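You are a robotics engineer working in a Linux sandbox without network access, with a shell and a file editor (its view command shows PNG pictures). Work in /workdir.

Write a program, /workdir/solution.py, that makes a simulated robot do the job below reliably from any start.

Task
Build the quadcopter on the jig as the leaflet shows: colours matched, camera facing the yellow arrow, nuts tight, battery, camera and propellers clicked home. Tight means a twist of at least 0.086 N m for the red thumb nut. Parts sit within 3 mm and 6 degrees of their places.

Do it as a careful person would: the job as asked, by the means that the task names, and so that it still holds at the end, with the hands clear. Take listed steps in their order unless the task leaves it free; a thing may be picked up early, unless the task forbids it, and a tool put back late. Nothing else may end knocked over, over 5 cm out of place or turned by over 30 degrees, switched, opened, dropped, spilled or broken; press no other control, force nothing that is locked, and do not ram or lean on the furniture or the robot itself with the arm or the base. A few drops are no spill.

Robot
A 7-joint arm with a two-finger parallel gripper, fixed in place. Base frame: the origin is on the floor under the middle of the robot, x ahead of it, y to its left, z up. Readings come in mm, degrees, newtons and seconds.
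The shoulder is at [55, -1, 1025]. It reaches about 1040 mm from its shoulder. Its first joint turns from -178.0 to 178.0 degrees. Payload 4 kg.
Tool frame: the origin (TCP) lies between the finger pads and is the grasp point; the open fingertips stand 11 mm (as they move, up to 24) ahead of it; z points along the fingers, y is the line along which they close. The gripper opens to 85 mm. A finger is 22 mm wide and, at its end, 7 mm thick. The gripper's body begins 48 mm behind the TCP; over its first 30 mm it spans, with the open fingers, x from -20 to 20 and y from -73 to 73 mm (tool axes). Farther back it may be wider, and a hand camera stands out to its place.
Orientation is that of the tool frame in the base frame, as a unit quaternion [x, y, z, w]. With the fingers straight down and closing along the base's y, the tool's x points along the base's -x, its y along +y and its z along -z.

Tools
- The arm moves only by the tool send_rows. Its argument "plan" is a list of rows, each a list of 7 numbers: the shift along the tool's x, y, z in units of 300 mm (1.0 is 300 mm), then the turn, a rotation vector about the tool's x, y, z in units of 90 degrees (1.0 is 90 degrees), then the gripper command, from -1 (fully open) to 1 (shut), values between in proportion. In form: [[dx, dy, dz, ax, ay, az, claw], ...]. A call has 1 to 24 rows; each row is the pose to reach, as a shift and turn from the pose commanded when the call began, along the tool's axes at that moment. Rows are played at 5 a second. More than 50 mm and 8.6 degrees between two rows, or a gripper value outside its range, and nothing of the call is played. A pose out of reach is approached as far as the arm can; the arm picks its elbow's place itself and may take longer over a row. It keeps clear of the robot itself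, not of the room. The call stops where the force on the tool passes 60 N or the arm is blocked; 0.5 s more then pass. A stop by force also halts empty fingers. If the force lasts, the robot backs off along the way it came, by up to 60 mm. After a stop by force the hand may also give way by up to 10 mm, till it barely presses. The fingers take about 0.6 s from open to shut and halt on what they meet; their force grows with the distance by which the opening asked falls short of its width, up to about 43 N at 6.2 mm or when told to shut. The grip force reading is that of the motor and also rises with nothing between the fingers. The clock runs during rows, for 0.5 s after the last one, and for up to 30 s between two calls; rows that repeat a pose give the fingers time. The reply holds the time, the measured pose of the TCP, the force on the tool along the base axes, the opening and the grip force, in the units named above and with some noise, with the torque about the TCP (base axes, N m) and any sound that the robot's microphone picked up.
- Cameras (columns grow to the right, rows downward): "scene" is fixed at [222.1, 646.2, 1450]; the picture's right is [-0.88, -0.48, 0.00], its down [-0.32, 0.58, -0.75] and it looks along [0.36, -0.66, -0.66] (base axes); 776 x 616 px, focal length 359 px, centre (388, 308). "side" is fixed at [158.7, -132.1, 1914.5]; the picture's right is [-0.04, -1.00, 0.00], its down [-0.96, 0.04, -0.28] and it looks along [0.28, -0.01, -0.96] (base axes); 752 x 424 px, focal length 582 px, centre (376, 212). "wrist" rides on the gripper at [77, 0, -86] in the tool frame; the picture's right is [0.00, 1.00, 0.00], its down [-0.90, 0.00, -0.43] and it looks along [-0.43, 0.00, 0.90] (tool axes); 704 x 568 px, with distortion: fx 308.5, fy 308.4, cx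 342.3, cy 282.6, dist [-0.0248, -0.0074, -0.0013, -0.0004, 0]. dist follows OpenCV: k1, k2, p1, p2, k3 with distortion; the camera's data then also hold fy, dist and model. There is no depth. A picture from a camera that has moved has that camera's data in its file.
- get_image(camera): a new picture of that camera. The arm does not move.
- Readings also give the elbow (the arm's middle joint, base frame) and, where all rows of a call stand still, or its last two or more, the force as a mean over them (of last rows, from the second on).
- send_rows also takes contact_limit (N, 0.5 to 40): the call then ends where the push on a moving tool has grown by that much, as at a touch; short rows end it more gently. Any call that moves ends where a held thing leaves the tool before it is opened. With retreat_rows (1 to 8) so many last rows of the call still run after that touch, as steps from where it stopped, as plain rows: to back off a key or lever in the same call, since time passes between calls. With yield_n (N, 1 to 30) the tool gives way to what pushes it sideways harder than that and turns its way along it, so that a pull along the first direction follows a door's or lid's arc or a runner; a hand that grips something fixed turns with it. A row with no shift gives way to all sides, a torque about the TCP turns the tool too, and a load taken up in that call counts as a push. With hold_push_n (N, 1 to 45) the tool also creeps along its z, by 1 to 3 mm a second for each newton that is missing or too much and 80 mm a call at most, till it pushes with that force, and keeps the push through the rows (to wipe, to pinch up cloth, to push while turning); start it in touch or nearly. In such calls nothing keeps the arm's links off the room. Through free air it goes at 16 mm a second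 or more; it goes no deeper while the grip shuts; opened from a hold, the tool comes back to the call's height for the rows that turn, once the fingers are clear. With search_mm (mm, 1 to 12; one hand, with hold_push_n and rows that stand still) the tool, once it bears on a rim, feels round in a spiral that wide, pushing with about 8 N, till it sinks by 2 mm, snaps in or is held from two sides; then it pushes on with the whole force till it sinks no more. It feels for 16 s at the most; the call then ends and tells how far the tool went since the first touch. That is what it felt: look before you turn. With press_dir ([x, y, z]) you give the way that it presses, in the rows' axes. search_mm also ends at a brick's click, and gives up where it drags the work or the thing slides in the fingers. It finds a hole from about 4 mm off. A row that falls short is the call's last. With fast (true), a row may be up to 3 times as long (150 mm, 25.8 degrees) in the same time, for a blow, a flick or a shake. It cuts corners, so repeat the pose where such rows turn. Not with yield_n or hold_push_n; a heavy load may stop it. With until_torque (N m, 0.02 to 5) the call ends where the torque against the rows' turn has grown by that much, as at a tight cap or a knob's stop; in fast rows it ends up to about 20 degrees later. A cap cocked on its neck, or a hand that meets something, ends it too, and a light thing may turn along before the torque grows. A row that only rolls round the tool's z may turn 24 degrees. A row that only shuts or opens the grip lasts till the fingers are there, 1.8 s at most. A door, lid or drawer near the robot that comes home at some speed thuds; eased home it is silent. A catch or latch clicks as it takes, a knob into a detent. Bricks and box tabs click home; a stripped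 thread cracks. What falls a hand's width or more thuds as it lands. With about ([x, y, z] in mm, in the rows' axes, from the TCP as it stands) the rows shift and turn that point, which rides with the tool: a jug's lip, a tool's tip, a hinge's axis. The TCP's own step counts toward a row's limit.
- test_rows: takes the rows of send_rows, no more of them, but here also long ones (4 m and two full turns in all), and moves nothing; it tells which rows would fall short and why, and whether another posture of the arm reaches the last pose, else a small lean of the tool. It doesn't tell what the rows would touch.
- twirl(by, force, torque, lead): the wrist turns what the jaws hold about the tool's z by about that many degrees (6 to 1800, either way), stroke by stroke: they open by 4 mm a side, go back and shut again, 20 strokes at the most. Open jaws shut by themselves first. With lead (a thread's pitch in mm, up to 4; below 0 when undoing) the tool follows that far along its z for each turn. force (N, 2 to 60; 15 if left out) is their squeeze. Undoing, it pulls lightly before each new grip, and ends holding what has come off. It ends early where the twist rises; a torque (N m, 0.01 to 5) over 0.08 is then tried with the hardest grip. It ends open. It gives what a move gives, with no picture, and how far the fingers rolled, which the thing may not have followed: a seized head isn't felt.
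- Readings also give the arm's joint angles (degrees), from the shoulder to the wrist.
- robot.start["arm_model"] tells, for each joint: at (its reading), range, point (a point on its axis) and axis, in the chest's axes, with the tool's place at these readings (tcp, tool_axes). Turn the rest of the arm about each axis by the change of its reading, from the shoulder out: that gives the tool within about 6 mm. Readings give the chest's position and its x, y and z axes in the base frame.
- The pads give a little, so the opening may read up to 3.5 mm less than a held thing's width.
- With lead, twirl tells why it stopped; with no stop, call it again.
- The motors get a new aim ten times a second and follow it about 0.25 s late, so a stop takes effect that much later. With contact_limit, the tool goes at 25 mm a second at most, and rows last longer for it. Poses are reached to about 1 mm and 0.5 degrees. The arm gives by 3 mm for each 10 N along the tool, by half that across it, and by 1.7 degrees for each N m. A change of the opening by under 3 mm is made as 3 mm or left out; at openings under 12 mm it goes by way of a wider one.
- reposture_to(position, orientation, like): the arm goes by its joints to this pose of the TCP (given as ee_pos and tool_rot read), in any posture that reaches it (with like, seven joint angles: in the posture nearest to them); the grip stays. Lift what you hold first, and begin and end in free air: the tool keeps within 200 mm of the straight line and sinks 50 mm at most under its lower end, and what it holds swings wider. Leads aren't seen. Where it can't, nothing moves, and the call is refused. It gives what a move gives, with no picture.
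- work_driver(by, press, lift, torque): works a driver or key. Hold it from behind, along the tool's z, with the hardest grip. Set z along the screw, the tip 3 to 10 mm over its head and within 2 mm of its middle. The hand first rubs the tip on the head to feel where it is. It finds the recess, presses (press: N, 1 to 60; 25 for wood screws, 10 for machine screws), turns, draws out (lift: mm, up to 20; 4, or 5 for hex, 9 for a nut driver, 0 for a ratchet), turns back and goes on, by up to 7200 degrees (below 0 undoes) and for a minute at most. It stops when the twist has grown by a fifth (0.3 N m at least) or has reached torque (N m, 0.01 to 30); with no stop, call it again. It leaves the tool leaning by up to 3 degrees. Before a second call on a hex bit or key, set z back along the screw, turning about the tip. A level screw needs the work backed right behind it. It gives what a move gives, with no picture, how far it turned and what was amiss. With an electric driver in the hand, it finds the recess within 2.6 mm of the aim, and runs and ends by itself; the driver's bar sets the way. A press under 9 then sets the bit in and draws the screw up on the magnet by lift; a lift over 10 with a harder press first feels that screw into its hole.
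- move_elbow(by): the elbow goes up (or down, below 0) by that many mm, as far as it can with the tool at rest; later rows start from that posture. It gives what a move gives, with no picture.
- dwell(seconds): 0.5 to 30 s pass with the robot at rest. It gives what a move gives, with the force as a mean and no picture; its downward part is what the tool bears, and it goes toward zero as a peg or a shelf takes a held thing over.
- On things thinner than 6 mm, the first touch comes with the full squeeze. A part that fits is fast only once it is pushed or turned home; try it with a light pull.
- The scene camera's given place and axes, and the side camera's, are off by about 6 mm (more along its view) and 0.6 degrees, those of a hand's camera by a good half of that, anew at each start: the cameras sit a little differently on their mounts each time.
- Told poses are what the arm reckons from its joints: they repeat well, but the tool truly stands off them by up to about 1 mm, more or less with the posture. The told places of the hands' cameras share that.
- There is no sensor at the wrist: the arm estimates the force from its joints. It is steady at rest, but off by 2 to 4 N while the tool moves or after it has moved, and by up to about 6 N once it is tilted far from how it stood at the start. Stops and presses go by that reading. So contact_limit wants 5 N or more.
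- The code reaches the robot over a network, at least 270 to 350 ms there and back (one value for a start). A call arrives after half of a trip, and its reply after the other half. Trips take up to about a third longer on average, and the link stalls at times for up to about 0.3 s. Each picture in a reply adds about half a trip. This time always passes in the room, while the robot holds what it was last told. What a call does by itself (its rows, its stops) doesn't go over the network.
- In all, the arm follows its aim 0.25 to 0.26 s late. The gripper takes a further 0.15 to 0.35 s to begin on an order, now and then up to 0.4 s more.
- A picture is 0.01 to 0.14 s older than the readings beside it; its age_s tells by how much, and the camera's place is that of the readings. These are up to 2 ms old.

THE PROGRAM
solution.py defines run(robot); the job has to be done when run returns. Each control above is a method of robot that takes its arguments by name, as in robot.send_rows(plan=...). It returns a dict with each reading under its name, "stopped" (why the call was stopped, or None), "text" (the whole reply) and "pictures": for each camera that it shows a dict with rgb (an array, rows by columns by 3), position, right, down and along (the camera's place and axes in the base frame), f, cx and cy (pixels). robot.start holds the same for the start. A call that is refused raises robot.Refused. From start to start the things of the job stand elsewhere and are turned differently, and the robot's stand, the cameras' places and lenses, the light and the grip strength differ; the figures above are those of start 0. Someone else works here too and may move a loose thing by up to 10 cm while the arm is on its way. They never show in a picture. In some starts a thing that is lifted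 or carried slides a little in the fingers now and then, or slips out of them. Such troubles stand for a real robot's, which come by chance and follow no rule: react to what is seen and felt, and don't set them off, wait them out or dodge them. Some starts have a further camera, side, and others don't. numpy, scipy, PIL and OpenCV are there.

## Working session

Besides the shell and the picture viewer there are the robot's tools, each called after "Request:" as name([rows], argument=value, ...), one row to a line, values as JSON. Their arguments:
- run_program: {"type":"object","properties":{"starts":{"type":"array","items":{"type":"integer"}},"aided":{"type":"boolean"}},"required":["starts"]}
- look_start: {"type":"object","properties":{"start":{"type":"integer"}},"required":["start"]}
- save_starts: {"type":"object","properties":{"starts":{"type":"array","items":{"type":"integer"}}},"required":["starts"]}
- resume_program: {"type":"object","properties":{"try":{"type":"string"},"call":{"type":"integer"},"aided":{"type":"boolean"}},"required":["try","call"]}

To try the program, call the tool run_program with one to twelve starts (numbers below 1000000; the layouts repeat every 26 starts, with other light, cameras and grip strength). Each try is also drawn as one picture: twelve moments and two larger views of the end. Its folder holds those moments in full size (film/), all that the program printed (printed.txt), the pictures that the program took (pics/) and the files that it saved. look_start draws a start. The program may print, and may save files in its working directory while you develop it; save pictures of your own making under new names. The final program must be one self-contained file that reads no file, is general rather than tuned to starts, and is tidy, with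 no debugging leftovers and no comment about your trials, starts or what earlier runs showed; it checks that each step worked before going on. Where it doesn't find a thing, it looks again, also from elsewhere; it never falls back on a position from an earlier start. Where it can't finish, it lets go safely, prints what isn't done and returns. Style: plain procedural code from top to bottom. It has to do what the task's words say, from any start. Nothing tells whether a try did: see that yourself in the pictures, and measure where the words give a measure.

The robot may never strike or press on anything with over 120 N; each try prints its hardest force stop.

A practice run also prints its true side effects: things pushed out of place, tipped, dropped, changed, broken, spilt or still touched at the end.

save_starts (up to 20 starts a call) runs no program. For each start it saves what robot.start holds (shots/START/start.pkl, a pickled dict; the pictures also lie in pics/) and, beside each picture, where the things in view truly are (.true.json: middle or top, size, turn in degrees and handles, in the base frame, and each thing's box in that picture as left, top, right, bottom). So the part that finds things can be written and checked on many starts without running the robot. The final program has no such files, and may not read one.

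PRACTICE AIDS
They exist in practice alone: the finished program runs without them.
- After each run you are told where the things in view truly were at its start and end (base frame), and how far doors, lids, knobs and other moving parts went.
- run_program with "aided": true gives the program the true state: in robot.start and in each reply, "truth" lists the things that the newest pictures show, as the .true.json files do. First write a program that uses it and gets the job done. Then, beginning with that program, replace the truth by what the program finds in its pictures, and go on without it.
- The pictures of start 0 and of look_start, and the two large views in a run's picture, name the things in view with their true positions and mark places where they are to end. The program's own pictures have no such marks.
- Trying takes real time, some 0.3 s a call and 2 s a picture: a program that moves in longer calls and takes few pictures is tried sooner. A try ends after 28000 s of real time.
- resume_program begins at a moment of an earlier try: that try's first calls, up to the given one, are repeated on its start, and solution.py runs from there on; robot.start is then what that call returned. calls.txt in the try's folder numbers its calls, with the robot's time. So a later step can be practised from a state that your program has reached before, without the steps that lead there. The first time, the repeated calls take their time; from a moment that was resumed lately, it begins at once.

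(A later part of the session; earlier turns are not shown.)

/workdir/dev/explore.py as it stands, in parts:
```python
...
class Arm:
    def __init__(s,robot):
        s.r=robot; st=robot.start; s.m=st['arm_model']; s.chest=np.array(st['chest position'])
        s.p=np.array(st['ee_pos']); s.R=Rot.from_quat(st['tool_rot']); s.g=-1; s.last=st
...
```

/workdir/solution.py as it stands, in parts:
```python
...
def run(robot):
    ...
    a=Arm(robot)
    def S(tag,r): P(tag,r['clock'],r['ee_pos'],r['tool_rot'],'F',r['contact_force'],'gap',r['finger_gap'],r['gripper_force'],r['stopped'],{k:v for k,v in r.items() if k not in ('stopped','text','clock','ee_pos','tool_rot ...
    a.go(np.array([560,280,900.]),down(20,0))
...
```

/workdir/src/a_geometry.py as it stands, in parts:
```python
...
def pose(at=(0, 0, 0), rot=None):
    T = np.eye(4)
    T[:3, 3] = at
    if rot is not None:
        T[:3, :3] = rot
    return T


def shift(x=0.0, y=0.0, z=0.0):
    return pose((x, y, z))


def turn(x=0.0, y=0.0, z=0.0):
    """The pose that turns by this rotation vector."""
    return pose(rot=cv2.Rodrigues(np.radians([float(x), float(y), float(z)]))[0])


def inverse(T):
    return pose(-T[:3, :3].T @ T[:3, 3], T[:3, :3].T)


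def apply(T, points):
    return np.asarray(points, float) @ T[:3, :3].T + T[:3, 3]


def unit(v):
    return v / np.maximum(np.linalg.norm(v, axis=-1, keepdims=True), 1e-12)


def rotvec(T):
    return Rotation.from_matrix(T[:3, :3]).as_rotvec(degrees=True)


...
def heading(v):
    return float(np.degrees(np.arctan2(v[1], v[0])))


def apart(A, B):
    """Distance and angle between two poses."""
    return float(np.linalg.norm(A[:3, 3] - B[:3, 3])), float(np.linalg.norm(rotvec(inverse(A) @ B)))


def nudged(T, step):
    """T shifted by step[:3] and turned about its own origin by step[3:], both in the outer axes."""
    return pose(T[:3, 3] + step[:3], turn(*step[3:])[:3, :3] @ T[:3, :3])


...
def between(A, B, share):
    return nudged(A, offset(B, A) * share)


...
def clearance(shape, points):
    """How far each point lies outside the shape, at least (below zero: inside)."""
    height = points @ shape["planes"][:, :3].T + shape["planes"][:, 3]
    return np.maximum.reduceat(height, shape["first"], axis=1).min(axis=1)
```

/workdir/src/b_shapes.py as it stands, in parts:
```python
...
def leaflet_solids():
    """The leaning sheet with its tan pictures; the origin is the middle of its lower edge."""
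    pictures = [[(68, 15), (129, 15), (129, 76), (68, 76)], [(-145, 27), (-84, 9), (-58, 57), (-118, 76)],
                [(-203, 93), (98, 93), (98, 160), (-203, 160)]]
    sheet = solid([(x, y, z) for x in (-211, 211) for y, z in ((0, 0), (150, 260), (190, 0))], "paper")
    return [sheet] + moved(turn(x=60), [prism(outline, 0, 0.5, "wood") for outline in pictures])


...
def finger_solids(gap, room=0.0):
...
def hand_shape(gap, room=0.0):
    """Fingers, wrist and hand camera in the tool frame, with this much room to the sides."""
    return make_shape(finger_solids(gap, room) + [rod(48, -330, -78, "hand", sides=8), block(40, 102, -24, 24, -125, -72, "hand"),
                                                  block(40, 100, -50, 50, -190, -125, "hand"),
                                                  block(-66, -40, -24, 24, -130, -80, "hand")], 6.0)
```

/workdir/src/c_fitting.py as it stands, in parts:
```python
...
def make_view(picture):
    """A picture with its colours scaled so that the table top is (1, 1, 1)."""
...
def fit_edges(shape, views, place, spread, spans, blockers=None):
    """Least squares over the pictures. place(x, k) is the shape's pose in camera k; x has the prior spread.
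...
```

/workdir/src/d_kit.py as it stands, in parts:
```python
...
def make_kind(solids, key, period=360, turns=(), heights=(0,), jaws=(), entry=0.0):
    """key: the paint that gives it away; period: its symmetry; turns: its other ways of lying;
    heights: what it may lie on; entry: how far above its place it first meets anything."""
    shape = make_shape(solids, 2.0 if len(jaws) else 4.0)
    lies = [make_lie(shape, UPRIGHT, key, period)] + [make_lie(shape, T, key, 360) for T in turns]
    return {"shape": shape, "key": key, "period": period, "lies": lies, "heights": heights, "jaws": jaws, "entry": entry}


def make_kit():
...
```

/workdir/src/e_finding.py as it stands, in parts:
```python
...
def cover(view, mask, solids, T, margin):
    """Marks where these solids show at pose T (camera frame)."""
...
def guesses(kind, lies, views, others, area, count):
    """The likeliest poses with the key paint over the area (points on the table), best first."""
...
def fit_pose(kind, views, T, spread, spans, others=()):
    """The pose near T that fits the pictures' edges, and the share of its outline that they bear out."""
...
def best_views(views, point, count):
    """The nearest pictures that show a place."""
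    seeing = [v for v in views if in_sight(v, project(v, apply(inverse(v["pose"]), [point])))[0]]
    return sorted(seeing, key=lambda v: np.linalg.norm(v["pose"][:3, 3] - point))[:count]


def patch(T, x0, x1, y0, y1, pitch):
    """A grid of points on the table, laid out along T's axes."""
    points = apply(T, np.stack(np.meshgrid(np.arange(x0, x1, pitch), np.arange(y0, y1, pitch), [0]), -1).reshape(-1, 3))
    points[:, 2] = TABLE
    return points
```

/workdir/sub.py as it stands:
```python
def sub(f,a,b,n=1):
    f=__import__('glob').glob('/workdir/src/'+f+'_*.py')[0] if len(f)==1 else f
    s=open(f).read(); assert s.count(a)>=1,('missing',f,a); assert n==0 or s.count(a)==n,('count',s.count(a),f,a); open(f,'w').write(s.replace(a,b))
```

View /workdir/view/m.png

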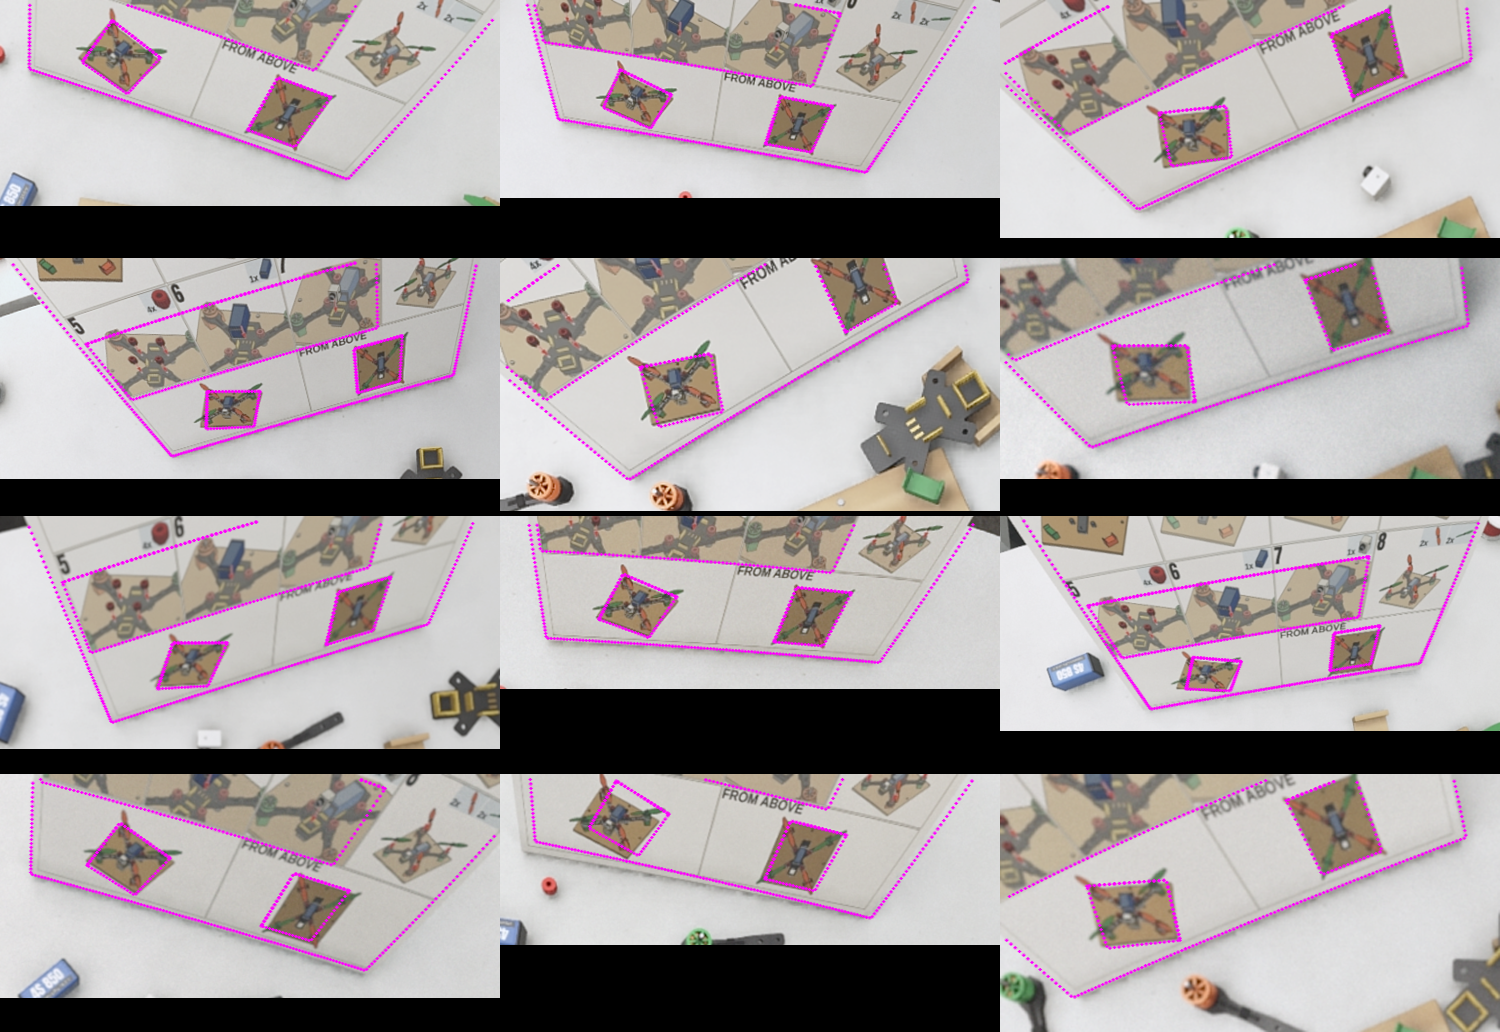

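```bash
cd /workdir && cat > src/f_motion.py <<'E'
# ---------------------------------------------------------------- reach and room

UPPER_ARM, FOREARM, WRIST_TO_TCP = 420.8, 314.4, 309.5
OPEN = 85.0


def wrapped(angle):
    return (angle + 180) % 360 - 180


def lean_of(T):
    return float(np.degrees(np.arccos(np.clip(-T[2, 2], -1, 1))))


def joints_for(job, T):
    """Joint angles with the elbow straight up, for the nearest reach there is; and the wrist's distance."""
    wrist = T[:3, 3] - WRIST_TO_TCP * T[:3, 2] - job.shoulder
    span = np.linalg.norm(wrist)
    inner = np.degrees(np.arccos(np.clip([(UPPER_ARM ** 2 + FOREARM ** 2 - span ** 2) / (2 * UPPER_ARM * FOREARM),
                                          (UPPER_ARM ** 2 + span ** 2 - FOREARM ** 2) / (2 * UPPER_ARM * span)], -1, 1)))
    swing, lift, elbow = heading(wrist), np.degrees(np.arccos(wrist[2] / span)) - inner[1], 180 - inner[0]
    hand = (turn(z=swing) @ turn(y=lift + elbow))[:3, :3].T @ T[:3, :3]
    twist = wrapped(2 * heading(hand[:2, 2])) / 2
    hand = turn(z=-twist)[:3, :3] @ hand
    bend, roll = heading(hand[[2, 0], 2]), heading(hand[1, [1, 0]])
    return np.array([swing, lift, 0, elbow, -twist, bend, wrapped(180 - roll)]), span


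def reachable(job, T, spare=1.0):
    joints, span = joints_for(job, T)
    return 244 + 4 * spare < span < 731 - 7 * spare and abs(joints[5]) < 115 - 5 * spare and abs(joints[6]) < 172 - 17 * spare


def distance(shape, T, other, U, limit):
    """The least distance between two shapes, counted up to limit."""
    least = limit
    if np.linalg.norm((T - U)[:3, 3]) < shape["radius"] + other["radius"] + limit:
        for a, b, relative in ((shape, other, inverse(U) @ T), (other, shape, inverse(T) @ U)):
            low, high = b["box"] + [[-limit], [limit]]
            middle, half = apply(relative, a["box"].mean(axis=0)), np.abs(relative[:3, :3]) @ (a["box"][1] - a["box"][0]) / 2
            if (middle - half > high).any() or (middle + half < low).any():
                return limit
            points = apply(relative, a["rim"])
            points = points[((points > low) & (points < high)).all(axis=1)]
            if len(points):
                least = min(least, clearance(b, points).min())
    return least


def lowest(shape, T):
    return float((shape["corners"] @ T[2, :3]).min() + T[2, 3])


def in_the_way(shape, T, things, room):
    """The first of the things that comes nearer than room to the shape, or None."""
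    for thing in things:
        need = room + thing["kind"].get("berth", 0)
        if distance(shape, T, thing["kind"]["shape"], thing["pose"], max(need, 0.1)) < need:
            return thing
    return None


def moving_shapes(job, T):
    shapes = [(hand_shape(round(job.gap)), T)]
    return shapes + [(job.held["kind"]["shape"], T @ job.in_hand)] if job.held else shapes


def others(job, *but):
    return [t for t in job.things if t["pose"] is not None and not any(t is b for b in but)]


# ---------------------------------------------------------------- moving

def take_in(job, reply):
    job.reply, job.gap = reply, float(np.clip(reply["finger_gap"], 0, OPEN))
    job.tool = pose(reply["ee_pos"], Rotation.from_quat(reply["tool_rot"]).as_matrix())
    log_reply(job, reply)  #D
    return reply


def line(A, B, step=40.0, turn_step=7.0):
    length, angle = apart(A, B)
    count = int(np.ceil(max(length / step, angle / turn_step, 1)))
    return [between(A, B, (i + 1) / count) for i in range(count)]


def rows_for(job, path):
    steps = [inverse(job.aim) @ T for T in path]
    return [np.r_[S[:3, 3] / 300, rotvec(S) / 90, job.claw].tolist() for S in steps]


def play(job, path, **options):
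    """Runs through the poses. Returns False where the arm stopped on the way."""
    for first in range(0, len(path), 18):
        part = path[first:first + 18]
        reply = take_in(job, job.robot.send_rows(plan=rows_for(job, part), **options))
        if reply["stopped"] or apart(job.tool, part[-1])[0] > 8 or apart(job.tool, part[-1])[1] > 4:
            job.aim = job.tool
            return False
        job.aim = between(part[-1], job.tool, 0.3)
    return True


def move(job, goal):
    if not play(job, line(job.aim, goal)):
        raise RuntimeError(f"the arm stopped on its way: {job.reply['stopped']}")


def feel_to(job, goal, force=6.0):
    """Goes slowly, and stops at a touch. Returns how far short of the goal the tool is."""
    start = job.aim
    play(job, line(start, goal, 4.0), contact_limit=force)
    return float((goal - job.tool)[:3, 3] @ unit((goal - start)[:3, 3]))


def set_gap(job, gap):
    job.claw = float(np.clip(1 - 2 * gap / OPEN, -1, 1))
    take_in(job, job.robot.send_rows(plan=[[0, 0, 0, 0, 0, 0, job.claw]]))


def sweep(job, A, B):
    """Poses along the straight line, with the hand turning the way that the last joint allows."""
    ends = []
    for T in (A, B):
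        tilt = unit(np.cross(-UP, T[:3, 2])) * lean_of(T)
        joints, _ = joints_for(job, T)
        near = joints[0] + joints[6] - joints[4] * np.cos(np.radians(joints[5]))
        ends.append(np.r_[T[:3, 3], tilt, near + wrapped(heading((turn(*-tilt) @ T)[:3, 0]) - near)])
    change = ends[1] - ends[0]
    count = int(np.ceil(max(np.linalg.norm(change[:3]) / 40, (np.linalg.norm(change[3:6]) + abs(change[6])) / 7.5, 1)))
    return [pose(x[:3]) @ turn(*x[3:6]) @ turn(z=x[6]) @ turn(x=180) for x in np.linspace(*ends, count + 1)[1:]]


def raised(job, T, floor):
    """T drawn back along the tool until the hand and its load are above floor."""
    rise = floor - min(lowest(shape, U) for shape, U in moving_shapes(job, T))
    return T @ shift(z=max(rise, 0) / T[2, 2])


def route(job, goal):
    """A low way to the goal that is clear of all known things, if need be by the middle of the table."""
    obstacles = others(job, job.held)
    for room in (12, 3, -1):
        for floor in TABLE + np.array([45, 60, 80, 120, 180, 280]):
            start, end = raised(job, job.aim, floor), raised(job, goal, floor)
            bearing = heading(unit(start[:3, 3] - job.shoulder) + unit(end[:3, 3] - job.shoulder))
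            middle = raised(job, pose(job.shoulder * (1, 1, 0)) @ turn(z=bearing) @ shift(440, 0, TABLE) @ turn(x=180), floor)
            for stops in ([start, end], [start, middle, end]):
                across = [T for A, B in zip(stops, stops[1:]) for T in sweep(job, A, B)]
                path = line(job.aim, start) + across + line(end, goal)
                fine = [T for A, B in zip([start] + across, across) for T in line(A, B, 15.0, 8.0)]
                if all(reachable(job, T, 0) for T in path) and not any(
                        lowest(shape, U) < floor - 15 or in_the_way(shape, U, obstacles, room)
                        for T in fine for shape, U in moving_shapes(job, T)):
                    return path
    return None


def reposture(job, goal):
    orientation = Rotation.from_matrix(goal[:3, :3]).as_quat().tolist()
    take_in(job, job.robot.reposture_to(position=goal[:3, 3].tolist(), orientation=orientation,
                                        like=joints_for(job, goal)[0].tolist()))
    job.aim = job.tool


def travel(job, goal):
    path = route(job, goal)
    if path is None:
        raise RuntimeError("no free way")
    if not play(job, path):
        raise RuntimeError(f"the arm stopped on its way: {job.reply['stopped']}")
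E
cat > src/g_looking.py <<'E'
# ---------------------------------------------------------------- looking

def mount_view(job, view):
    """Gives a picture its camera's place, and hides the hand and the leaflet in it."""
    view["pose"] = view["told"] @ inverse(job.told_camera) @ job.camera
    view["hidden"][:] = 0
    cover(view, view["hidden"], finger_solids(view["gap"]), inverse(job.camera), 4 if job.jig else 20)
    if job.leaflet:
        cover(view, view["hidden"], job.leaflet["kind"]["shape"]["solids"][:1], inverse(view["pose"]) @ job.leaflet["pose"], 4)
    return view


def look(job):
    view = make_view(job.robot.get_image(camera="wrist")["pictures"]["wrist"])
    view["gap"], view["tool"] = job.gap, job.tool
    log_view(job, view)  #D
    return mount_view(job, view)


def viewpoint(job, point, far, lean, yaw=0.0, aside=0.0):
    """The tool's pose, leaning away from the shoulder, that has the point in the free part of the picture."""
    hand = turn(z=heading(point - job.shoulder)) @ turn(y=-lean) @ turn(z=yaw) @ turn(x=180)
    return pose(point) @ hand @ pose(-apply(job.camera, (aside, -0.15 * far, far)))


def look_from(job, poses):
    views = []
    for T in poses:
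        travel(job, T)
        views.append(look(job))
    return views


def free_viewpoints(job, point, far, yaw=0.0, asides=(-55, 55)):
    """Places side by side from which the point can be seen, or none."""
    hand = hand_shape(round(job.gap))
    for more in (0, 40, 100):
        for lean in (12, 0, 25, -12, 38, 50):
            poses = [viewpoint(job, point, far + more, lean, yaw, aside) for aside in asides]
            if all(reachable(job, T) and lowest(hand, T) > TABLE + 50 and not in_the_way(hand, T, others(job), 15) for T in poses):
                return sorted(poses, key=lambda T: apart(T, job.aim)[0])
    return []


def look_at(job, point, far=175.0, yaw=0.0):
    set_gap(job, OPEN)
    return look_from(job, free_viewpoints(job, point, far, yaw))


def survey(job, offset_angle):
    """Pictures of the whole table in front of the robot, a far row and a near row."""
    def spot(radius, bearing):
        return apply(pose(job.shoulder * (1, 1, 0)) @ turn(z=bearing + offset_angle), (radius, 0, TABLE))

    far = [viewpoint(job, spot(630, bearing), 380, 30) for bearing in range(-52, 100, 24)]
    near = [viewpoint(job, spot(390, bearing), 350, 8) for bearing in range(84, -60, -33)]
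    poses = far + near if heading(job.aim[:3, 3]) < 20 else far[::-1] + near[::-1]
    reposture(job, poses[0])
    return [look(job)] + look_from(job, poses[1:])


def calibrate(job, J):
    """Looks at the jig from all round, and fits its pose together with the camera's place on the hand."""
    stands = ((-125, 0), (-60, 0), (0, 32), (0, -8), (60, 0), (125, 0))
    poses = [viewpoint(job, J[:3, 3], 225, lean, yaw) for yaw, lean in stands]
    views = look_from(job, [T for T in poses if reachable(job, T, 0.5)])
    tools = [view["told"] @ inverse(job.told_camera) for view in views]

    def place(x, k):
        return inverse(nudged(tools[k], x[12 + 6 * k:18 + 6 * k]) @ nudged(job.camera, x[6:12])) @ nudged(J, x[:6])

    spread = [5, 5, 0.1, 0.02, 0.02, 2] + [3, 3, 3, 0.4, 0.4, 0.4] + [0.3, 0.3, 0.3, 0.04, 0.04, 0.04] * len(views)
    x, support, _ = fit_edges(job.kit["jig"]["shape"], views, place, spread, (14, 9, 5, 3, 2, 2))
    log("calibration", support, x[:12], np.abs(x[12:].reshape(-1, 6)).max(axis=0))  #D
    if support < 0.4:
        raise RuntimeError("the jig isn't seen well enough")
    job.camera = nudged(job.camera, x[6:12])
    return nudged(J, x[:6])


def find_bench(job, views):
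    """The jig and the leaflet behind it."""
    kind = job.kit["jig"]
    found = guesses(kind, kind["lies"], views, [], patch(np.eye(4), 150, 850, -650, 750, 6), 1)
    if not found or found[0][0] < 0.5:
        raise RuntimeError("the jig isn't seen")
    J = found[0][1]
    J, _ = fit_pose(kind, best_views(views, J[:3, 3], 3), J, (9, 9, 0.1, 0.01, 0.01, 4), (8, 5, 3))
    job.jig = {"name": "jig", "kind": kind, "pose": calibrate(job, J), "placed": True}
    job.things.append(job.jig)
    views = [mount_view(job, view) for view in views]
    kind = job.kit["leaflet"]
    facing = dict(kind["lies"][0], yaws=heading(J[:3, 0]) + np.arange(150, 211, 2))
    found = guesses(kind, [facing], views, [job.jig], patch(J, -350, 350, -480, -180, 7), 1)
    if not found or found[0][0] < 0.4:
        raise RuntimeError("the leaflet isn't seen")
    L = found[0][1]
    L, _ = fit_pose(kind, best_views(views, L[:3, 3], 3), L, (9, 9, 0.1, 0.01, 0.01, 4), (12, 8, 5, 3))
    job.leaflet = {"name": "leaflet", "kind": kind, "pose": L, "placed": True}
    job.things.append(job.leaflet)
    job.survey = [mount_view(job, view) for view in views]


def start_job(robot):
    start = robot.start
    joints = np.array(start["arm_model"]["point"]) + start["chest position"]
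    job = SimpleNamespace(robot=robot, kit=make_kit(), things=[], jig=None, leaflet=None, survey=[], held=None, in_hand=None,
                          claw=-1.0, shoulder=np.r_[joints[0, :2], joints[1, 2]])
    take_in(job, start)
    job.aim = job.tool
    job.camera = job.told_camera = inverse(job.tool) @ make_view(start["pictures"]["wrist"])["told"]
    return job
E
cat > dev/hooks.py <<'E'
# dev-only helpers, appended to solution.py by build.py
import pickle, time, traceback, os
np.set_printoptions(precision=2, suppress=True, linewidth=220)
_LOG = {}
def log(*a):
    if 'f' not in _LOG: _LOG['f'] = open('log.txt', 'w')
    print(*[round(float(x), 2) if isinstance(x, (float, np.floating)) else x for x in a], file=_LOG['f'], flush=True)
_STD = ('stopped','text','clock','ee_pos','tool_rot','contact_force','moment','finger_gap','gripper_force','joint angles','elbow',"joints allow a turn about the tool's z of",'chest position','chest axes','pictures','arm_model','truth')
def log_reply(job, r):
    import sys
    f = sys._getframe(2); names = []
    while f and len(names) < 3: names.append(f.f_code.co_name); f = f.f_back
    _LOG['n'] = _LOG.get('n', -1) + 1
    log('   .', _LOG['n'], '<'.join(n for n in names if n != 'play'), r['clock'], r['ee_pos'], 'F', r['contact_force'], 'gap', r['finger_gap'], r['gripper_force'], 'q', [round(q) for q in r['joint angles']], r.get('stopped') or '', {k: v for k, v in r.items() if k not in _STD} or '')
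def log_view(job, view):
    _LOG['n'] += 1; view['n'] = _LOG['n']
    _LOG.setdefault('views', {})[view['n']] = dict(gap=view['gap'], tool=view['tool'], things=[(t['name'], t['pose'], t.get('placed')) for t in job.things], held=job.held and job.held['name'], in_hand=job.in_hand)
    log('   pic', view['n']); dump(job)
def dump(job):
    pickle.dump(dict(camera=job.camera, told_camera=job.told_camera, shoulder=job.shoulder, views=_LOG.get('views'), things=[(t['name'], t['pose'], t.get('placed')) for t in job.things]), open('state.pkl', 'wb'))
E
cat > build.py <<'E'
import glob,sys,re
final='final' in sys.argv[1:]
text='\n\n'.join(open(f).read() for f in sorted(glob.glob('/workdir/src/*.py')))
if final:
    text=''.join(l for l in text.splitlines(True) if not l.rstrip().endswith('#D'))
else:
    text+='\n\n'+open('/workdir/dev/hooks.py').read()
    for f in sys.argv[1:]: text+='\n\n'+open(f).read()
open('/workdir/solution.py','w').write(text)
compile(text,'solution.py','exec'); print(text.count('\n'),'lines')
E
python - <<'E'
from sub import sub
sub('a','''            "radius": float(''','''            "rim": np.vstack([edges[:, 0:3], corners]), "box": np.array([corners.min(axis=0), corners.max(axis=0)]),
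            "radius": float(''')
sub('b','"hand")], 6.0)','"hand")], 4.0)')
sub('d','"leaflet": make_kind(leaflet_solids(), "wood"),','"leaflet": dict(make_kind(leaflet_solids(), "wood"), berth=12),')
E
cat > dev/r_survey.py <<'E'
def run(robot):
    job = start_job(robot)
    views = survey(job, 0)
    find_bench(job, views); dump(job)
    print('ok', job.reply['clock'])
E
python build.py dev/r_survey.py
python - <<'E'
import sys; sys.path.insert(0,'/workdir')
from solution import *
import pickle
for s in (0,25):
    st=pickle.load(open(f'shots/{s}/start.pkl','rb'))
    job=start_job(SimpleNamespace(start=st)); print(joints_for(job,job.tool),st['joint angles'],job.shoulder); print(job.camera, st['pictures']['wrist']['right'])
E
```

```text
956 lines
(array([ -74.75,   18.08,    0.  ,   81.61,   -0.  ,   80.31, -105.14]), np.float64(560.8352877628155)) [-74.6, 18.1, 0.4, 81.6, -0.1, 80.3, -104.9] [  60.1    0.  1024.8]
[[ -0.    -0.9   -0.43  75.9 ]
 [  1.    -0.     0.     0.15]
 [ -0.    -0.43   0.9  -85.6 ]
 [  0.     0.     0.     1.  ]] [-0.  1.  0.]
(array([ 62.62,  18.09,   0.  ,  90.15,  -0.  ,  71.76, 117.38]), np.float64(524.6358356040882)) [61.4, 18.1, -1.4, 90.1, 0.5, 71.7, 117.2] [  60.1    0.  1024.7]
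[[  0.    -0.9   -0.43  76.4 ]
 [  1.     0.     0.     0.9 ]
 [ -0.    -0.43   0.9  -85.7 ]
 [  0.     0.     0.     1.  ]] [-0.  1.  0.]
```

Request:
run_program(starts=[0,1,4,9,10,14,15,16,24,25])

```text
start 0: the program ran to its end; ended at 60 s after 34 calls; force stops 0; side effects: none; picture: runs/008_start0/film.png
truly, at the start (base frame, mm): studded bottom plate middle [504.0, -300.0, 765.0], turned 10.0 degrees; green motor arm middle [379.0, 98.0, 758.0], turned -169.0 degrees; orange motor arm middle [617.0, 4.0, 758.0], turned 127.0 degrees; green motor arm middle [310.0, -139.0, 758.0], turned -77.0 degrees; orange motor arm middle [461.0, 365.0, 758.0], turned -81.0 degrees; top deck middle [616.0, -322.0, 758.0], turned 0.0 degrees; red thumb nut middle [625.0, 170.0, 747.0], turned -16.0 degrees; red thumb nut middle [411.0, -57.0, 756.0], turned 11.0 degrees; red thumb nut middle [355.0, 332.0, 747.0], turned 62.0 degrees; red thumb nut middle [350.0, 5.0, 747.0], turned -108.0 degrees; blue flight battery middle [618.0, -187.0, 753.0], turned -4.0 degrees; white nose camera middle [506.0, 124.0, 750.0], turned 160.0 degrees; green two-blade propeller middle [479.0, -596.0, 764.0], turned -49.0 degrees; orange two-blade propeller middle [525.0, -561.0, 764.0], turned -56.0 degrees; green two-blade propeller middle [617.0, -490.0, 764.0], turned -51.0 degrees; orange two-blade propeller middle [571.0, -526.0, 764.0], turned -58.0 degrees
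truly, at the end (base frame, mm): studded bottom plate middle [504.0, -300.0, 765.0], turned 10.0 degrees; green motor arm middle [379.0, 98.0, 758.0], turned -169.0 degrees; orange motor arm middle [617.0, 4.0, 758.0], turned 127.0 degrees; green motor arm middle [310.0, -139.0, 758.0], turned -77.0 degrees; orange motor arm middle [461.0, 365.0, 758.0], turned -81.0 degrees; top deck middle [616.0, -322.0, 758.0], turned 0.0 degrees; red thumb nut middle [625.0, 170.0, 747.0], turned -16.0 degrees; red thumb nut middle [411.0, -57.0, 756.0], turned 11.0 degrees; red thumb nut middle [355.0, 332.0, 747.0], turned 62.0 degrees; red thumb nut middle [350.0, 5.0, 747.0], turned -108.0 degrees; blue flight battery middle [618.0, -187.0, 753.0], turned -4.0 degrees; white nose camera middle [506.0, 124.0, 750.0], turned 160.0 degrees; green two-blade propeller middle [479.0, -596.0, 764.0], turned -49.0 degrees; orange two-blade propeller middle [525.0, -561.0, 764.0], turned -56.0 degrees; green two-blade propeller middle [617.0, -490.0, 764.0], turned -51.0 degrees; orange two-blade propeller middle [571.0, -526.0, 764.0], turned -58.0 degrees
ok 58.9

start 1: the program crashed; ended at 1 s after 1 calls; force stops 0; side effects: none; picture: runs/008_start1/film.png
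truly, at the start (base frame, mm): studded bottom plate middle [447.0, 119.0, 767.0], turned 15.0 degrees; green motor arm middle [146.0, 425.0, 758.0], turned 146.0 degrees; orange motor arm middle [256.0, 395.0, 758.0], turned 39.0 degrees; green motor arm middle [251.0, 522.0, 758.0], turned -94.0 degrees; orange motor arm middle [153.0, 762.0, 758.0], turned 1.0 degrees; top deck middle [576.0, 291.0, 762.0], turned 167.0 degrees; red thumb nut middle [298.0, 673.0, 747.0], turned 104.0 degrees; red thumb nut middle [450.0, 738.0, 747.0], turned -40.0 degrees; red thumb nut middle [-1.0, 628.0, 747.0], turned -51.0 degrees; red thumb nut middle [180.0, 472.0, 747.0], turned -80.0 degrees; blue flight battery middle [356.0, 571.0, 753.0], turned -62.0 degrees; white nose camera middle [38.0, 604.0, 750.0], turned -158.0 degrees; green two-blade propeller middle [698.0, 114.0, 764.0], turned -54.0 degrees; orange two-blade propeller middle [747.0, 144.0, 764.0], turned -61.0 degrees; green two-blade propeller middle [846.0, 205.0, 764.0], turned -56.0 degrees; orange two-blade propeller middle [796.0, 175.0, 764.0], turned -63.0 degrees
truly, at the end (base frame, mm): studded bottom plate middle [447.0, 119.0, 767.0], turned 15.0 degrees; green motor arm middle [146.0, 425.0, 758.0], turned 146.0 degrees; orange motor arm middle [256.0, 395.0, 758.0], turned 39.0 degrees; green motor arm middle [251.0, 522.0, 758.0], turned -94.0 degrees; orange motor arm middle [153.0, 762.0, 758.0], turned 1.0 degrees; top deck middle [576.0, 291.0, 762.0], turned 167.0 degrees; red thumb nut middle [298.0, 673.0, 747.0], turned 104.0 degrees; red thumb nut middle [450.0, 738.0, 747.0], turned -40.0 degrees; red thumb nut middle [-1.0, 628.0, 747.0], turned -51.0 degrees; red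 thumb nut middle [180.0, 472.0, 747.0], turned -80.0 degrees; blue flight battery middle [356.0, 571.0, 753.0], turned -62.0 degrees; white nose camera middle [38.0, 604.0, 750.0], turned -158.0 degrees; green two-blade propeller middle [698.0, 114.0, 764.0], turned -54.0 degrees; orange two-blade propeller middle [747.0, 144.0, 764.0], turned -61.0 degrees; green two-blade propeller middle [846.0, 205.0, 764.0], turned -56.0 degrees; orange two-blade propeller middle [796.0, 175.0, 764.0], turned -63.0 degrees
Traceback (most recent call last):
  File "solution.py", line 954, in run
    views = survey(job, 0)
  File "solution.py", line 873, in survey
    reposture(job, poses[0])
    ~~~~~~~~~^^^^^^^^^^^^^^^
  File "solution.py", line 803, in reposture
    take_in(job, job.robot.reposture_to(position=goal[:3, 3].tolist(), orientation=orientation,
                 ~~~~~~~~~~~~~~~~~~~~~~^^^^^^^^^^^^^^^^^^^^^^^^^^^^^^^^^^^^^^^^^^^^^^^^^^^^^^^^
Refused: it found no way there; nothing moved

start 4: the program ran to its end; ended at 65 s after 34 calls; force stops 0; side effects: none; picture: runs/008_start4/film.png
truly, at the start (base frame, mm): studded bottom plate middle [393.0, -379.0, 763.0], turned 159.0 degrees; green motor arm middle [300.0, -197.0, 758.0], turned 117.0 degrees; orange motor arm middle [737.0, 198.0, 758.0], turned -142.0 degrees; green motor arm middle [566.0, 32.0, 758.0], turned 114.0 degrees; orange motor arm middle [445.0, 96.0, 758.0], turned 36.0 degrees; top deck middle [587.0, -419.0, 761.0], turned 178.0 degrees; red thumb nut middle [353.0, 15.0, 747.0], turned -88.0 degrees; red thumb nut middle [444.0, 23.0, 747.0], turned 8.0 degrees; red thumb nut middle [308.0, -30.0, 747.0], turned 2.0 degrees; red thumb nut middle [345.0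, 280.0, 747.0], turned -169.0 degrees; blue flight battery middle [638.0, -274.0, 753.0], turned -56.0 degrees; white nose camera middle [638.0, 103.0, 750.0], turned -116.0 degrees; green two-blade propeller middle [373.0, -555.0, 764.0], turned -103.0 degrees; orange two-blade propeller middle [429.0, -573.0, 764.0], turned -110.0 degrees; green two-blade propeller middle [540.0, -607.0, 764.0], turned -105.0 degrees; orange two-blade propeller middle [484.0, -590.0, 764.0], turned -112.0 degrees
truly, at the end (base frame, mm): studded bottom plate middle [393.0, -379.0, 763.0], turned 159.0 degrees; green motor arm middle [300.0, -197.0, 758.0], turned 117.0 degrees; orange motor arm middle [737.0, 198.0, 758.0], turned -142.0 degrees; green motor arm middle [566.0, 32.0, 758.0], turned 114.0 degrees; orange motor arm middle [445.0, 96.0, 758.0], turned 36.0 degrees; top deck middle [587.0, -419.0, 761.0], turned 178.0 degrees; red thumb nut middle [353.0, 15.0, 747.0], turned -88.0 degrees; red thumb nut middle [444.0, 23.0, 747.0], turned 8.0 degrees; red thumb nut middle [308.0, -30.0, 747.0], turned 2.0 degrees; red thumb nut middle [345.0, 280.0, 747.0], turned -169.0 degrees; blue flight battery middle [638.0, -274.0, 753.0], turned -56.0 degrees; white nose camera middle [638.0, 103.0, 750.0], turned -116.0 degrees; green two-blade propeller middle [373.0, -555.0, 764.0], turned -103.0 degrees; orange two-blade propeller middle [429.0, -573.0, 764.0], turned -110.0 degrees; green two-blade propeller middle [540.0, -607.0, 764.0], turned -105.0 degrees; orange two-blade propeller middle [484.0, -590.0, 764.0], turned -112.0 degrees
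ok 64.2

start 9: the program ran to its end; ended at 69 s after 37 calls; force stops 0; side effects: none; picture: runs/008_start9/film.png
truly, at the start (base frame, mm): studded bottom plate middle [565.0, 53.0, 764.0], turned -138.0 degrees; green motor arm middle [135.0, 426.0, 758.0], turned -43.0 degrees; orange motor arm middle [485.0, 609.0, 758.0], turned 22.0 degrees; green motor arm middle [528.0, 494.0, 758.0], turned -74.0 degrees; orange motor arm middle [218.0, 573.0, 758.0], turned -134.0 degrees; top deck middle [719.0, 171.0, 759.0], turned 36.0 degrees; red thumb nut middle [367.0, 211.0, 747.0], turned 141.0 degrees; red thumb nut middle [302.0, 423.0, 747.0], turned -179.0 degrees; red thumb nut middle [346.0, 599.0, 747.0], turned -114.0 degrees; red thumb nut middle [263.0, 392.0, 747.0], turned 58.0 degrees; blue flight battery middle [460.0, 408.0, 753.0], turned -166.0 degrees; white nose camera middle [601.0, 415.0, 750.0], turned 87.0 degrees; green two-blade propeller middle [695.0, -51.0, 764.0], turned -55.0 degrees; orange two-blade propeller middle [745.0, -21.0, 764.0], turned -62.0 degrees; green two-blade propeller middle [845.0, 38.0, 764.0], turned -57.0 degrees; orange two-blade propeller middle [795.0, 9.0, 764.0], turned -64.0 degrees
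truly, at the end (base frame, mm): studded bottom plate middle [565.0, 53.0, 764.0], turned -138.0 degrees; green motor arm middle [135.0, 426.0, 758.0], turned -43.0 degrees; orange motor arm middle [485.0, 609.0, 758.0], turned 22.0 degrees; green motor arm middle [528.0, 494.0, 758.0], turned -74.0 degrees; orange motor arm middle [218.0, 573.0, 758.0], turned -134.0 degrees; top deck middle [719.0, 171.0, 759.0], turned 36.0 degrees; red thumb nut middle [367.0, 211.0, 747.0], turned 141.0 degrees; red thumb nut middle [302.0, 423.0, 747.0], turned -179.0 degrees; red thumb nut middle [346.0, 599.0, 747.0], turned -114.0 degrees; red thumb nut middle [263.0, 392.0, 747.0], turned 58.0 degrees; blue flight battery middle [460.0, 408.0, 753.0], turned -166.0 degrees; white nose camera middle [601.0, 415.0, 750.0], turned 87.0 degrees; green two-blade propeller middle [695.0, -51.0, 764.0], turned -55.0 degrees; orange two-blade propeller middle [745.0, -21.0, 764.0], turned -62.0 degrees; green two-blade propeller middle [845.0, 38.0, 764.0], turned -57.0 degrees; orange two-blade propeller middle [795.0, 9.0, 764.0], turned -64.0 degrees
ok 68.3

start 10: the program ran to its end; ended at 61 s after 34 calls; force stops 0; side effects: none; picture: runs/008_start10/film.png
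truly, at the start (base frame, mm): studded bottom plate middle [364.0, -371.0, 763.0], turned -170.0 degrees; green motor arm middle [315.0, 27.0, 758.0], turned 95.0 degrees; orange motor arm middle [632.0, -280.0, 758.0], turned 106.0 degrees; green motor arm middle [424.0, 31.0, 758.0], turned -63.0 degrees; orange motor arm middle [516.0, 66.0, 758.0], turned 82.0 degrees; top deck middle [631.0, -527.0, 746.0], turned 174.0 degrees; red thumb nut middle [304.0, -151.0, 747.0], turned -160.0 degrees; red thumb nut middle [507.0, 318.0, 747.0], turned 120.0 degrees; red thumb nut middle [575.0, 119.0, 747.0], turned 179.0 degrees; red thumb nut middle [388.0, 226.0, 755.0], turned -153.0 degrees; blue flight battery middle [740.0, 77.0, 753.0], turned 57.0 degrees; white nose camera middle [649.0, -166.0, 750.0], turned 158.0 degrees; green two-blade propeller middle [347.0, -538.0, 764.0], turned -82.0 degrees; orange two-blade propeller middle [405.0, -534.0, 764.0], turned -89.0 degrees; green two-blade propeller middle [520.0, -525.0, 764.0], turned -84.0 degrees; orange two-blade propeller middle [463.0, -529.0, 764.0], turned -91.0 degrees
truly, at the end (base frame, mm): studded bottom plate middle [364.0, -371.0, 763.0], turned -170.0 degrees; green motor arm middle [315.0, 27.0, 758.0], turned 95.0 degrees; orange motor arm middle [632.0, -280.0, 758.0], turned 106.0 degrees; green motor arm middle [424.0, 31.0, 758.0], turned -63.0 degrees; orange motor arm middle [516.0, 66.0, 758.0], turned 82.0 degrees; top deck middle [631.0, -527.0, 746.0], turned 174.0 degrees; red thumb nut middle [304.0, -151.0, 747.0], turned -160.0 degrees; red thumb nut middle [507.0, 318.0, 747.0], turned 120.0 degrees; red thumb nut middle [575.0, 119.0, 747.0], turned 179.0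 degrees; red thumb nut middle [388.0, 226.0, 755.0], turned -153.0 degrees; blue flight battery middle [740.0, 77.0, 753.0], turned 57.0 degrees; white nose camera middle [649.0, -166.0, 750.0], turned 158.0 degrees; green two-blade propeller middle [347.0, -538.0, 764.0], turned -82.0 degrees; orange two-blade propeller middle [405.0, -534.0, 764.0], turned -89.0 degrees; green two-blade propeller middle [520.0, -525.0, 764.0], turned -84.0 degrees; orange two-blade propeller middle [463.0, -529.0, 764.0], turned -91.0 degrees
ok 60.1

start 14: the program ran to its end; ended at 66 s after 34 calls; force stops 0; side effects: none; picture: runs/008_start14/film.png
truly, at the start (base frame, mm): studded bottom plate middle [493.0, 150.0, 761.0], turned 62.0 degrees; green motor arm middle [187.0, 392.0, 758.0], turned 69.0 degrees; orange motor arm middle [62.0, 688.0, 758.0], turned -135.0 degrees; green motor arm middle [283.0, 497.0, 758.0], turned 136.0 degrees; orange motor arm middle [187.0, 566.0, 758.0], turned -144.0 degrees; top deck middle [578.0, 367.0, 751.0], turned -137.0 degrees; red thumb nut middle [338.0, 512.0, 747.0], turned -179.0 degrees; red thumb nut middle [190.0, 749.0, 747.0], turned -91.0 degrees; red thumb nut middle [272.0, 654.0, 747.0], turned 108.0 degrees; red thumb nut middle [333.0, 634.0, 747.0], turned 159.0 degrees; blue flight battery middle [488.0, 458.0, 753.0], turned -66.0 degrees; white nose camera middle [397.0, 573.0, 750.0], turned 104.0 degrees; green two-blade propeller middle [596.0, -66.0, 764.0], turned -23.0 degrees; orange two-blade propeller middle [623.0, -14.0, 764.0], turned -30.0 degrees; green two-blade propeller middle [676.0, 89.0, 764.0], turned -25.0 degrees; orange two-blade propeller middle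 [649.0, 38.0, 764.0], turned -32.0 degrees
truly, at the end (base frame, mm): studded bottom plate middle [493.0, 150.0, 761.0], turned 62.0 degrees; green motor arm middle [187.0, 392.0, 758.0], turned 69.0 degrees; orange motor arm middle [62.0, 688.0, 758.0], turned -135.0 degrees; green motor arm middle [283.0, 497.0, 758.0], turned 136.0 degrees; orange motor arm middle [187.0, 566.0, 758.0], turned -144.0 degrees; top deck middle [578.0, 367.0, 751.0], turned -137.0 degrees; red thumb nut middle [338.0, 512.0, 747.0], turned -179.0 degrees; red thumb nut middle [190.0, 749.0, 747.0], turned -91.0 degrees; red thumb nut middle [272.0, 654.0, 747.0], turned 108.0 degrees; red thumb nut middle [333.0, 634.0, 747.0], turned 159.0 degrees; blue flight battery middle [488.0, 458.0, 753.0], turned -66.0 degrees; white nose camera middle [397.0, 573.0, 750.0], turned 104.0 degrees; green two-blade propeller middle [596.0, -66.0, 764.0], turned -23.0 degrees; orange two-blade propeller middle [623.0, -14.0, 764.0], turned -30.0 degrees; green two-blade propeller middle [676.0, 89.0, 764.0], turned -25.0 degrees; orange two-blade propeller middle [649.0, 38.0, 764.0], turned -32.0 degrees
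ok 65.0

start 15: the program ran to its end; ended at 65 s after 35 calls; force stops 0; side effects: none; picture: runs/008_start15/film.png
truly, at the start (base frame, mm): studded bottom plate middle [449.0, -194.0, 766.0], turned 1.0 degrees; green motor arm middle [596.0, 169.0, 758.0], turned 77.0 degrees; orange motor arm middle [538.0, 380.0, 758.0], turned -73.0 degrees; green motor arm middle [504.0, 173.0, 758.0], turned 70.0 degrees; orange motor arm middle [319.0, 161.0, 758.0], turned 66.0 degrees; top deck middle [316.0, -70.0, 752.0], turned -165.0 degrees; red thumb nut middle [717.0, 321.0, 747.0], turned 161.0 degrees; red thumb nut middle [289.0, 246.0, 747.0], turned -154.0 degrees; red thumb nut middle [531.0, 7.0, 756.0], turned 35.0 degrees; red thumb nut middle [397.0, 115.0, 747.0], turned -171.0 degrees; blue flight battery middle [753.0, 152.0, 753.0], turned 8.0 degrees; white nose camera middle [535.0, 280.0, 750.0], turned 167.0 degrees; green two-blade propeller middle [362.0, -435.0, 764.0], turned -71.0 degrees; orange two-blade propeller middle [418.0, -419.0, 764.0], turned -78.0 degrees; green two-blade propeller middle [530.0, -389.0, 764.0], turned -73.0 degrees; orange two-blade propeller middle [474.0, -404.0, 764.0], turned -80.0 degrees
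truly, at the end (base frame, mm): studded bottom plate middle [449.0, -194.0, 766.0], turned 1.0 degrees; green motor arm middle [596.0, 169.0, 758.0], turned 77.0 degrees; orange motor arm middle [538.0, 380.0, 758.0], turned -73.0 degrees; green motor arm middle [504.0, 173.0, 758.0], turned 70.0 degrees; orange motor arm middle [319.0, 161.0, 758.0], turned 66.0 degrees; top deck middle [316.0, -70.0, 752.0], turned -165.0 degrees; red thumb nut middle [717.0, 321.0, 747.0], turned 161.0 degrees; red thumb nut middle [289.0, 246.0, 747.0], turned -154.0 degrees; red thumb nut middle [531.0, 7.0, 756.0], turned 35.0 degrees; red thumb nut middle [397.0, 115.0, 747.0], turned -171.0 degrees; blue flight battery middle [753.0, 152.0, 753.0], turned 8.0 degrees; white nose camera middle [535.0, 280.0, 750.0], turned 167.0 degrees; green two-blade propeller middle [362.0, -435.0, 764.0], turned -71.0 degrees; orange two-blade propeller middle [418.0, -419.0, 764.0], turned -78.0 degrees; green two-blade propeller middle [530.0, -389.0, 764.0], turned -73.0 degrees; orange two-blade propeller middle [474.0, -404.0, 764.0], turned -80.0 degrees
ok 63.9

start 16: the program ran to its end; ended at 68 s after 37 calls; force stops 0; side effects: none; picture: runs/008_start16/film.png
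truly, at the start (base frame, mm): studded bottom plate middle [553.0, 128.0, 764.0], turned -4.0 degrees; green motor arm middle [266.0, 382.0, 758.0], turned -24.0 degrees; orange motor arm middle [421.0, 482.0, 758.0], turned 111.0 degrees; green motor arm middle [144.0, 610.0, 758.0], turned -137.0 degrees; orange motor arm middle [300.0, 472.0, 758.0], turned 135.0 degrees; top deck middle [732.0, 300.0, 763.0], turned -30.0 degrees; red thumb nut middle [388.0, 586.0, 747.0], turned 80.0 degrees; red thumb nut middle [568.0, 567.0, 747.0], turned -155.0 degrees; red thumb nut middle [273.0, 691.0, 747.0], turned 151.0 degrees; red thumb nut middle [496.0, 256.0, 756.0], turned 6.0 degrees; blue flight battery middle [464.0, 766.0, 753.0], turned -126.0 degrees; white nose camera middle [330.0, 744.0, 750.0], turned 132.0 degrees; green two-blade propeller middle [704.0, -13.0, 764.0], turned -35.0 degrees; orange two-blade propeller middle [740.0, 32.0, 764.0], turned -42.0 degrees; green two-blade propeller middle [814.0, 122.0, 764.0], turned -37.0 degrees; orange two-blade propeller middle [777.0, 77.0, 764.0], turned -44.0 degrees
truly, at the end (base frame, mm): studded bottom plate middle [553.0, 128.0, 764.0], turned -4.0 degrees; green motor arm middle [266.0, 382.0, 758.0], turned -24.0 degrees; orange motor arm middle [421.0, 482.0, 758.0], turned 111.0 degrees; green motor arm middle [144.0, 610.0, 758.0], turned -137.0 degrees; orange motor arm middle [300.0, 472.0, 758.0], turned 135.0 degrees; top deck middle [732.0, 300.0, 763.0], turned -30.0 degrees; red thumb nut middle [388.0, 586.0, 747.0], turned 80.0 degrees; red thumb nut middle [568.0, 567.0, 747.0], turned -155.0 degrees; red thumb nut middle [496.0, 256.0, 756.0], turned 6.0 degrees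; blue flight battery middle [464.0, 766.0, 753.0], turned -126.0 degrees; white nose camera middle [330.0, 744.0, 750.0], turned 132.0 degrees; green two-blade propeller middle [704.0, -13.0, 764.0], turned -35.0 degrees; orange two-blade propeller middle [740.0, 32.0, 764.0], turned -42.0 degrees; green two-blade propeller middle [814.0, 122.0, 764.0], turned -37.0 degrees; orange two-blade propeller middle [777.0, 77.0, 764.0], turned -44.0 degrees; plate rest middle [732.0, 300.0, 748.0], turned -30.0 degrees
ok 67.8

start 24: the program crashed; ended at 42 s after 24 calls; force stops 0; side effects: none; picture: runs/008_start24/film.png
truly, at the start (base frame, mm): studded bottom plate middle [586.0, 67.0, 764.0], turned 90.0 degrees; green motor arm middle [246.0, 325.0, 758.0], turned 129.0 degrees; orange motor arm middle [588.0, 461.0, 758.0], turned 87.0 degrees; green motor arm middle [496.0, 659.0, 758.0], turned 38.0 degrees; orange motor arm middle [345.0, 391.0, 758.0], turned 105.0 degrees; top deck middle [713.0, 236.0, 757.0], turned -114.0 degrees; red thumb nut middle [172.0, 584.0, 747.0], turned -107.0 degrees; red thumb nut middle [282.0, 513.0, 747.0], turned 83.0 degrees; red thumb nut middle [119.0, 633.0, 747.0], turned 158.0 degrees; red thumb nut middle [438.0, 429.0, 748.0], turned 43.0 degrees; blue flight battery middle [415.0, 487.0, 753.0], turned -106.0 degrees; white nose camera middle [397.0, 616.0, 750.0], turned 35.0 degrees; green two-blade propeller middle [739.0, -44.0, 764.0], turned -35.0 degrees; orange two-blade propeller middle [776.0, 1.0, 764.0], turned -42.0 degrees; green two-blade propeller middle [848.0, 92.0, 764.0], turned -37.0 degrees; orange two-blade propeller middle [812.0, 46.0, 764.0], turned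 -44.0 degrees
truly, at the end (base frame, mm): studded bottom plate middle [586.0, 67.0, 764.0], turned 90.0 degrees; green motor arm middle [246.0, 325.0, 758.0], turned 129.0 degrees; orange motor arm middle [588.0, 461.0, 758.0], turned 87.0 degrees; green motor arm middle [496.0, 659.0, 758.0], turned 38.0 degrees; orange motor arm middle [345.0, 391.0, 758.0], turned 105.0 degrees; top deck middle [713.0, 236.0, 757.0], turned -114.0 degrees; red thumb nut middle [172.0, 584.0, 747.0], turned -107.0 degrees; red thumb nut middle [282.0, 513.0, 747.0], turned 83.0 degrees; red thumb nut middle [119.0, 633.0, 747.0], turned 158.0 degrees; red thumb nut middle [438.0, 429.0, 748.0], turned 43.0 degrees; blue flight battery middle [415.0, 487.0, 753.0], turned -106.0 degrees; white nose camera middle [397.0, 616.0, 750.0], turned 35.0 degrees; green two-blade propeller middle [739.0, -44.0, 764.0], turned -35.0 degrees; orange two-blade propeller middle [776.0, 1.0, 764.0], turned -42.0 degrees; green two-blade propeller middle [848.0, 92.0, 764.0], turned -37.0 degrees; orange two-blade propeller middle [812.0, 46.0, 764.0], turned -44.0 degrees
Traceback (most recent call last):
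  File "solution.py", line 955, in run
    find_bench(job, views); dump(job)
    ~~~~~~~~~~^^^^^^^^^^^^
  File "solution.py", line 901, in find_bench
    raise RuntimeError("the jig isn't seen")
RuntimeError: the jig isn't seen

start 25: the program ran to its end; ended at 68 s after 37 calls; force stops 0; side effects: none; picture: runs/008_start25/film.png
truly, at the start (base frame, mm): studded bottom plate middle [536.0, 93.0, 762.0], turned -157.0 degrees; green motor arm middle [206.0, 305.0, 758.0], turned 144.0 degrees; orange motor arm middle [304.0, 355.0, 758.0], turned -45.0 degrees; green motor arm middle [383.0, 464.0, 758.0], turned 65.0 degrees; orange motor arm middle [347.0, 164.0, 758.0], turned -32.0 degrees; top deck middle [689.0, 167.0, 763.0], turned -40.0 degrees; red thumb nut middle [410.0, 651.0, 747.0], turned 150.0 degrees; red thumb nut middle [356.0, 579.0, 747.0], turned -116.0 degrees; red thumb nut middle [493.0, 545.0, 747.0], turned 167.0 degrees; red thumb nut middle [224.0, 477.0, 755.0], turned 15.0 degrees; blue flight battery middle [316.0, 610.0, 753.0], turned 142.0 degrees; white nose camera middle [546.0, 601.0, 750.0], turned 17.0 degrees; green two-blade propeller middle [712.0, -118.0, 764.0], turned -14.0 degrees; orange two-blade propeller middle [729.0, -62.0, 764.0], turned -21.0 degrees; green two-blade propeller middle [764.0, 48.0, 764.0], turned -16.0 degrees; orange two-blade propeller middle [747.0, -7.0, 764.0], turned -23.0 degrees
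truly, at the end (base frame, mm): studded bottom plate middle [536.0, 93.0, 762.0], turned -157.0 degrees; green motor arm middle [206.0, 305.0, 758.0], turned 144.0 degrees; orange motor arm middle [304.0, 355.0, 758.0], turned -45.0 degrees; green motor arm middle [383.0, 464.0, 758.0], turned 65.0 degrees; orange motor arm middle [347.0, 164.0, 758.0], turned -32.0 degrees; top deck middle [689.0, 167.0, 763.0], turned -40.0 degrees; red thumb nut middle [410.0, 651.0, 747.0], turned 150.0 degrees; red thumb nut middle [356.0, 579.0, 747.0], turned -116.0 degrees; red thumb nut middle [493.0, 545.0, 747.0], turned 167.0 degrees; red thumb nut middle [224.0, 477.0, 755.0], turned 15.0 degrees; blue flight battery middle [316.0, 610.0, 753.0], turned 142.0 degrees; white nose camera middle [546.0, 601.0, 750.0], turned 17.0 degrees; green two-blade propeller middle [712.0, -118.0, 764.0], turned -14.0 degrees; orange two-blade propeller middle [729.0, -62.0, 764.0], turned -21.0 degrees; green two-blade propeller middle [764.0, 48.0, 764.0], turned -16.0 degrees; orange two-blade propeller middle [747.0, -7.0, 764.0], turned -23.0 degrees
ok 67.8
```

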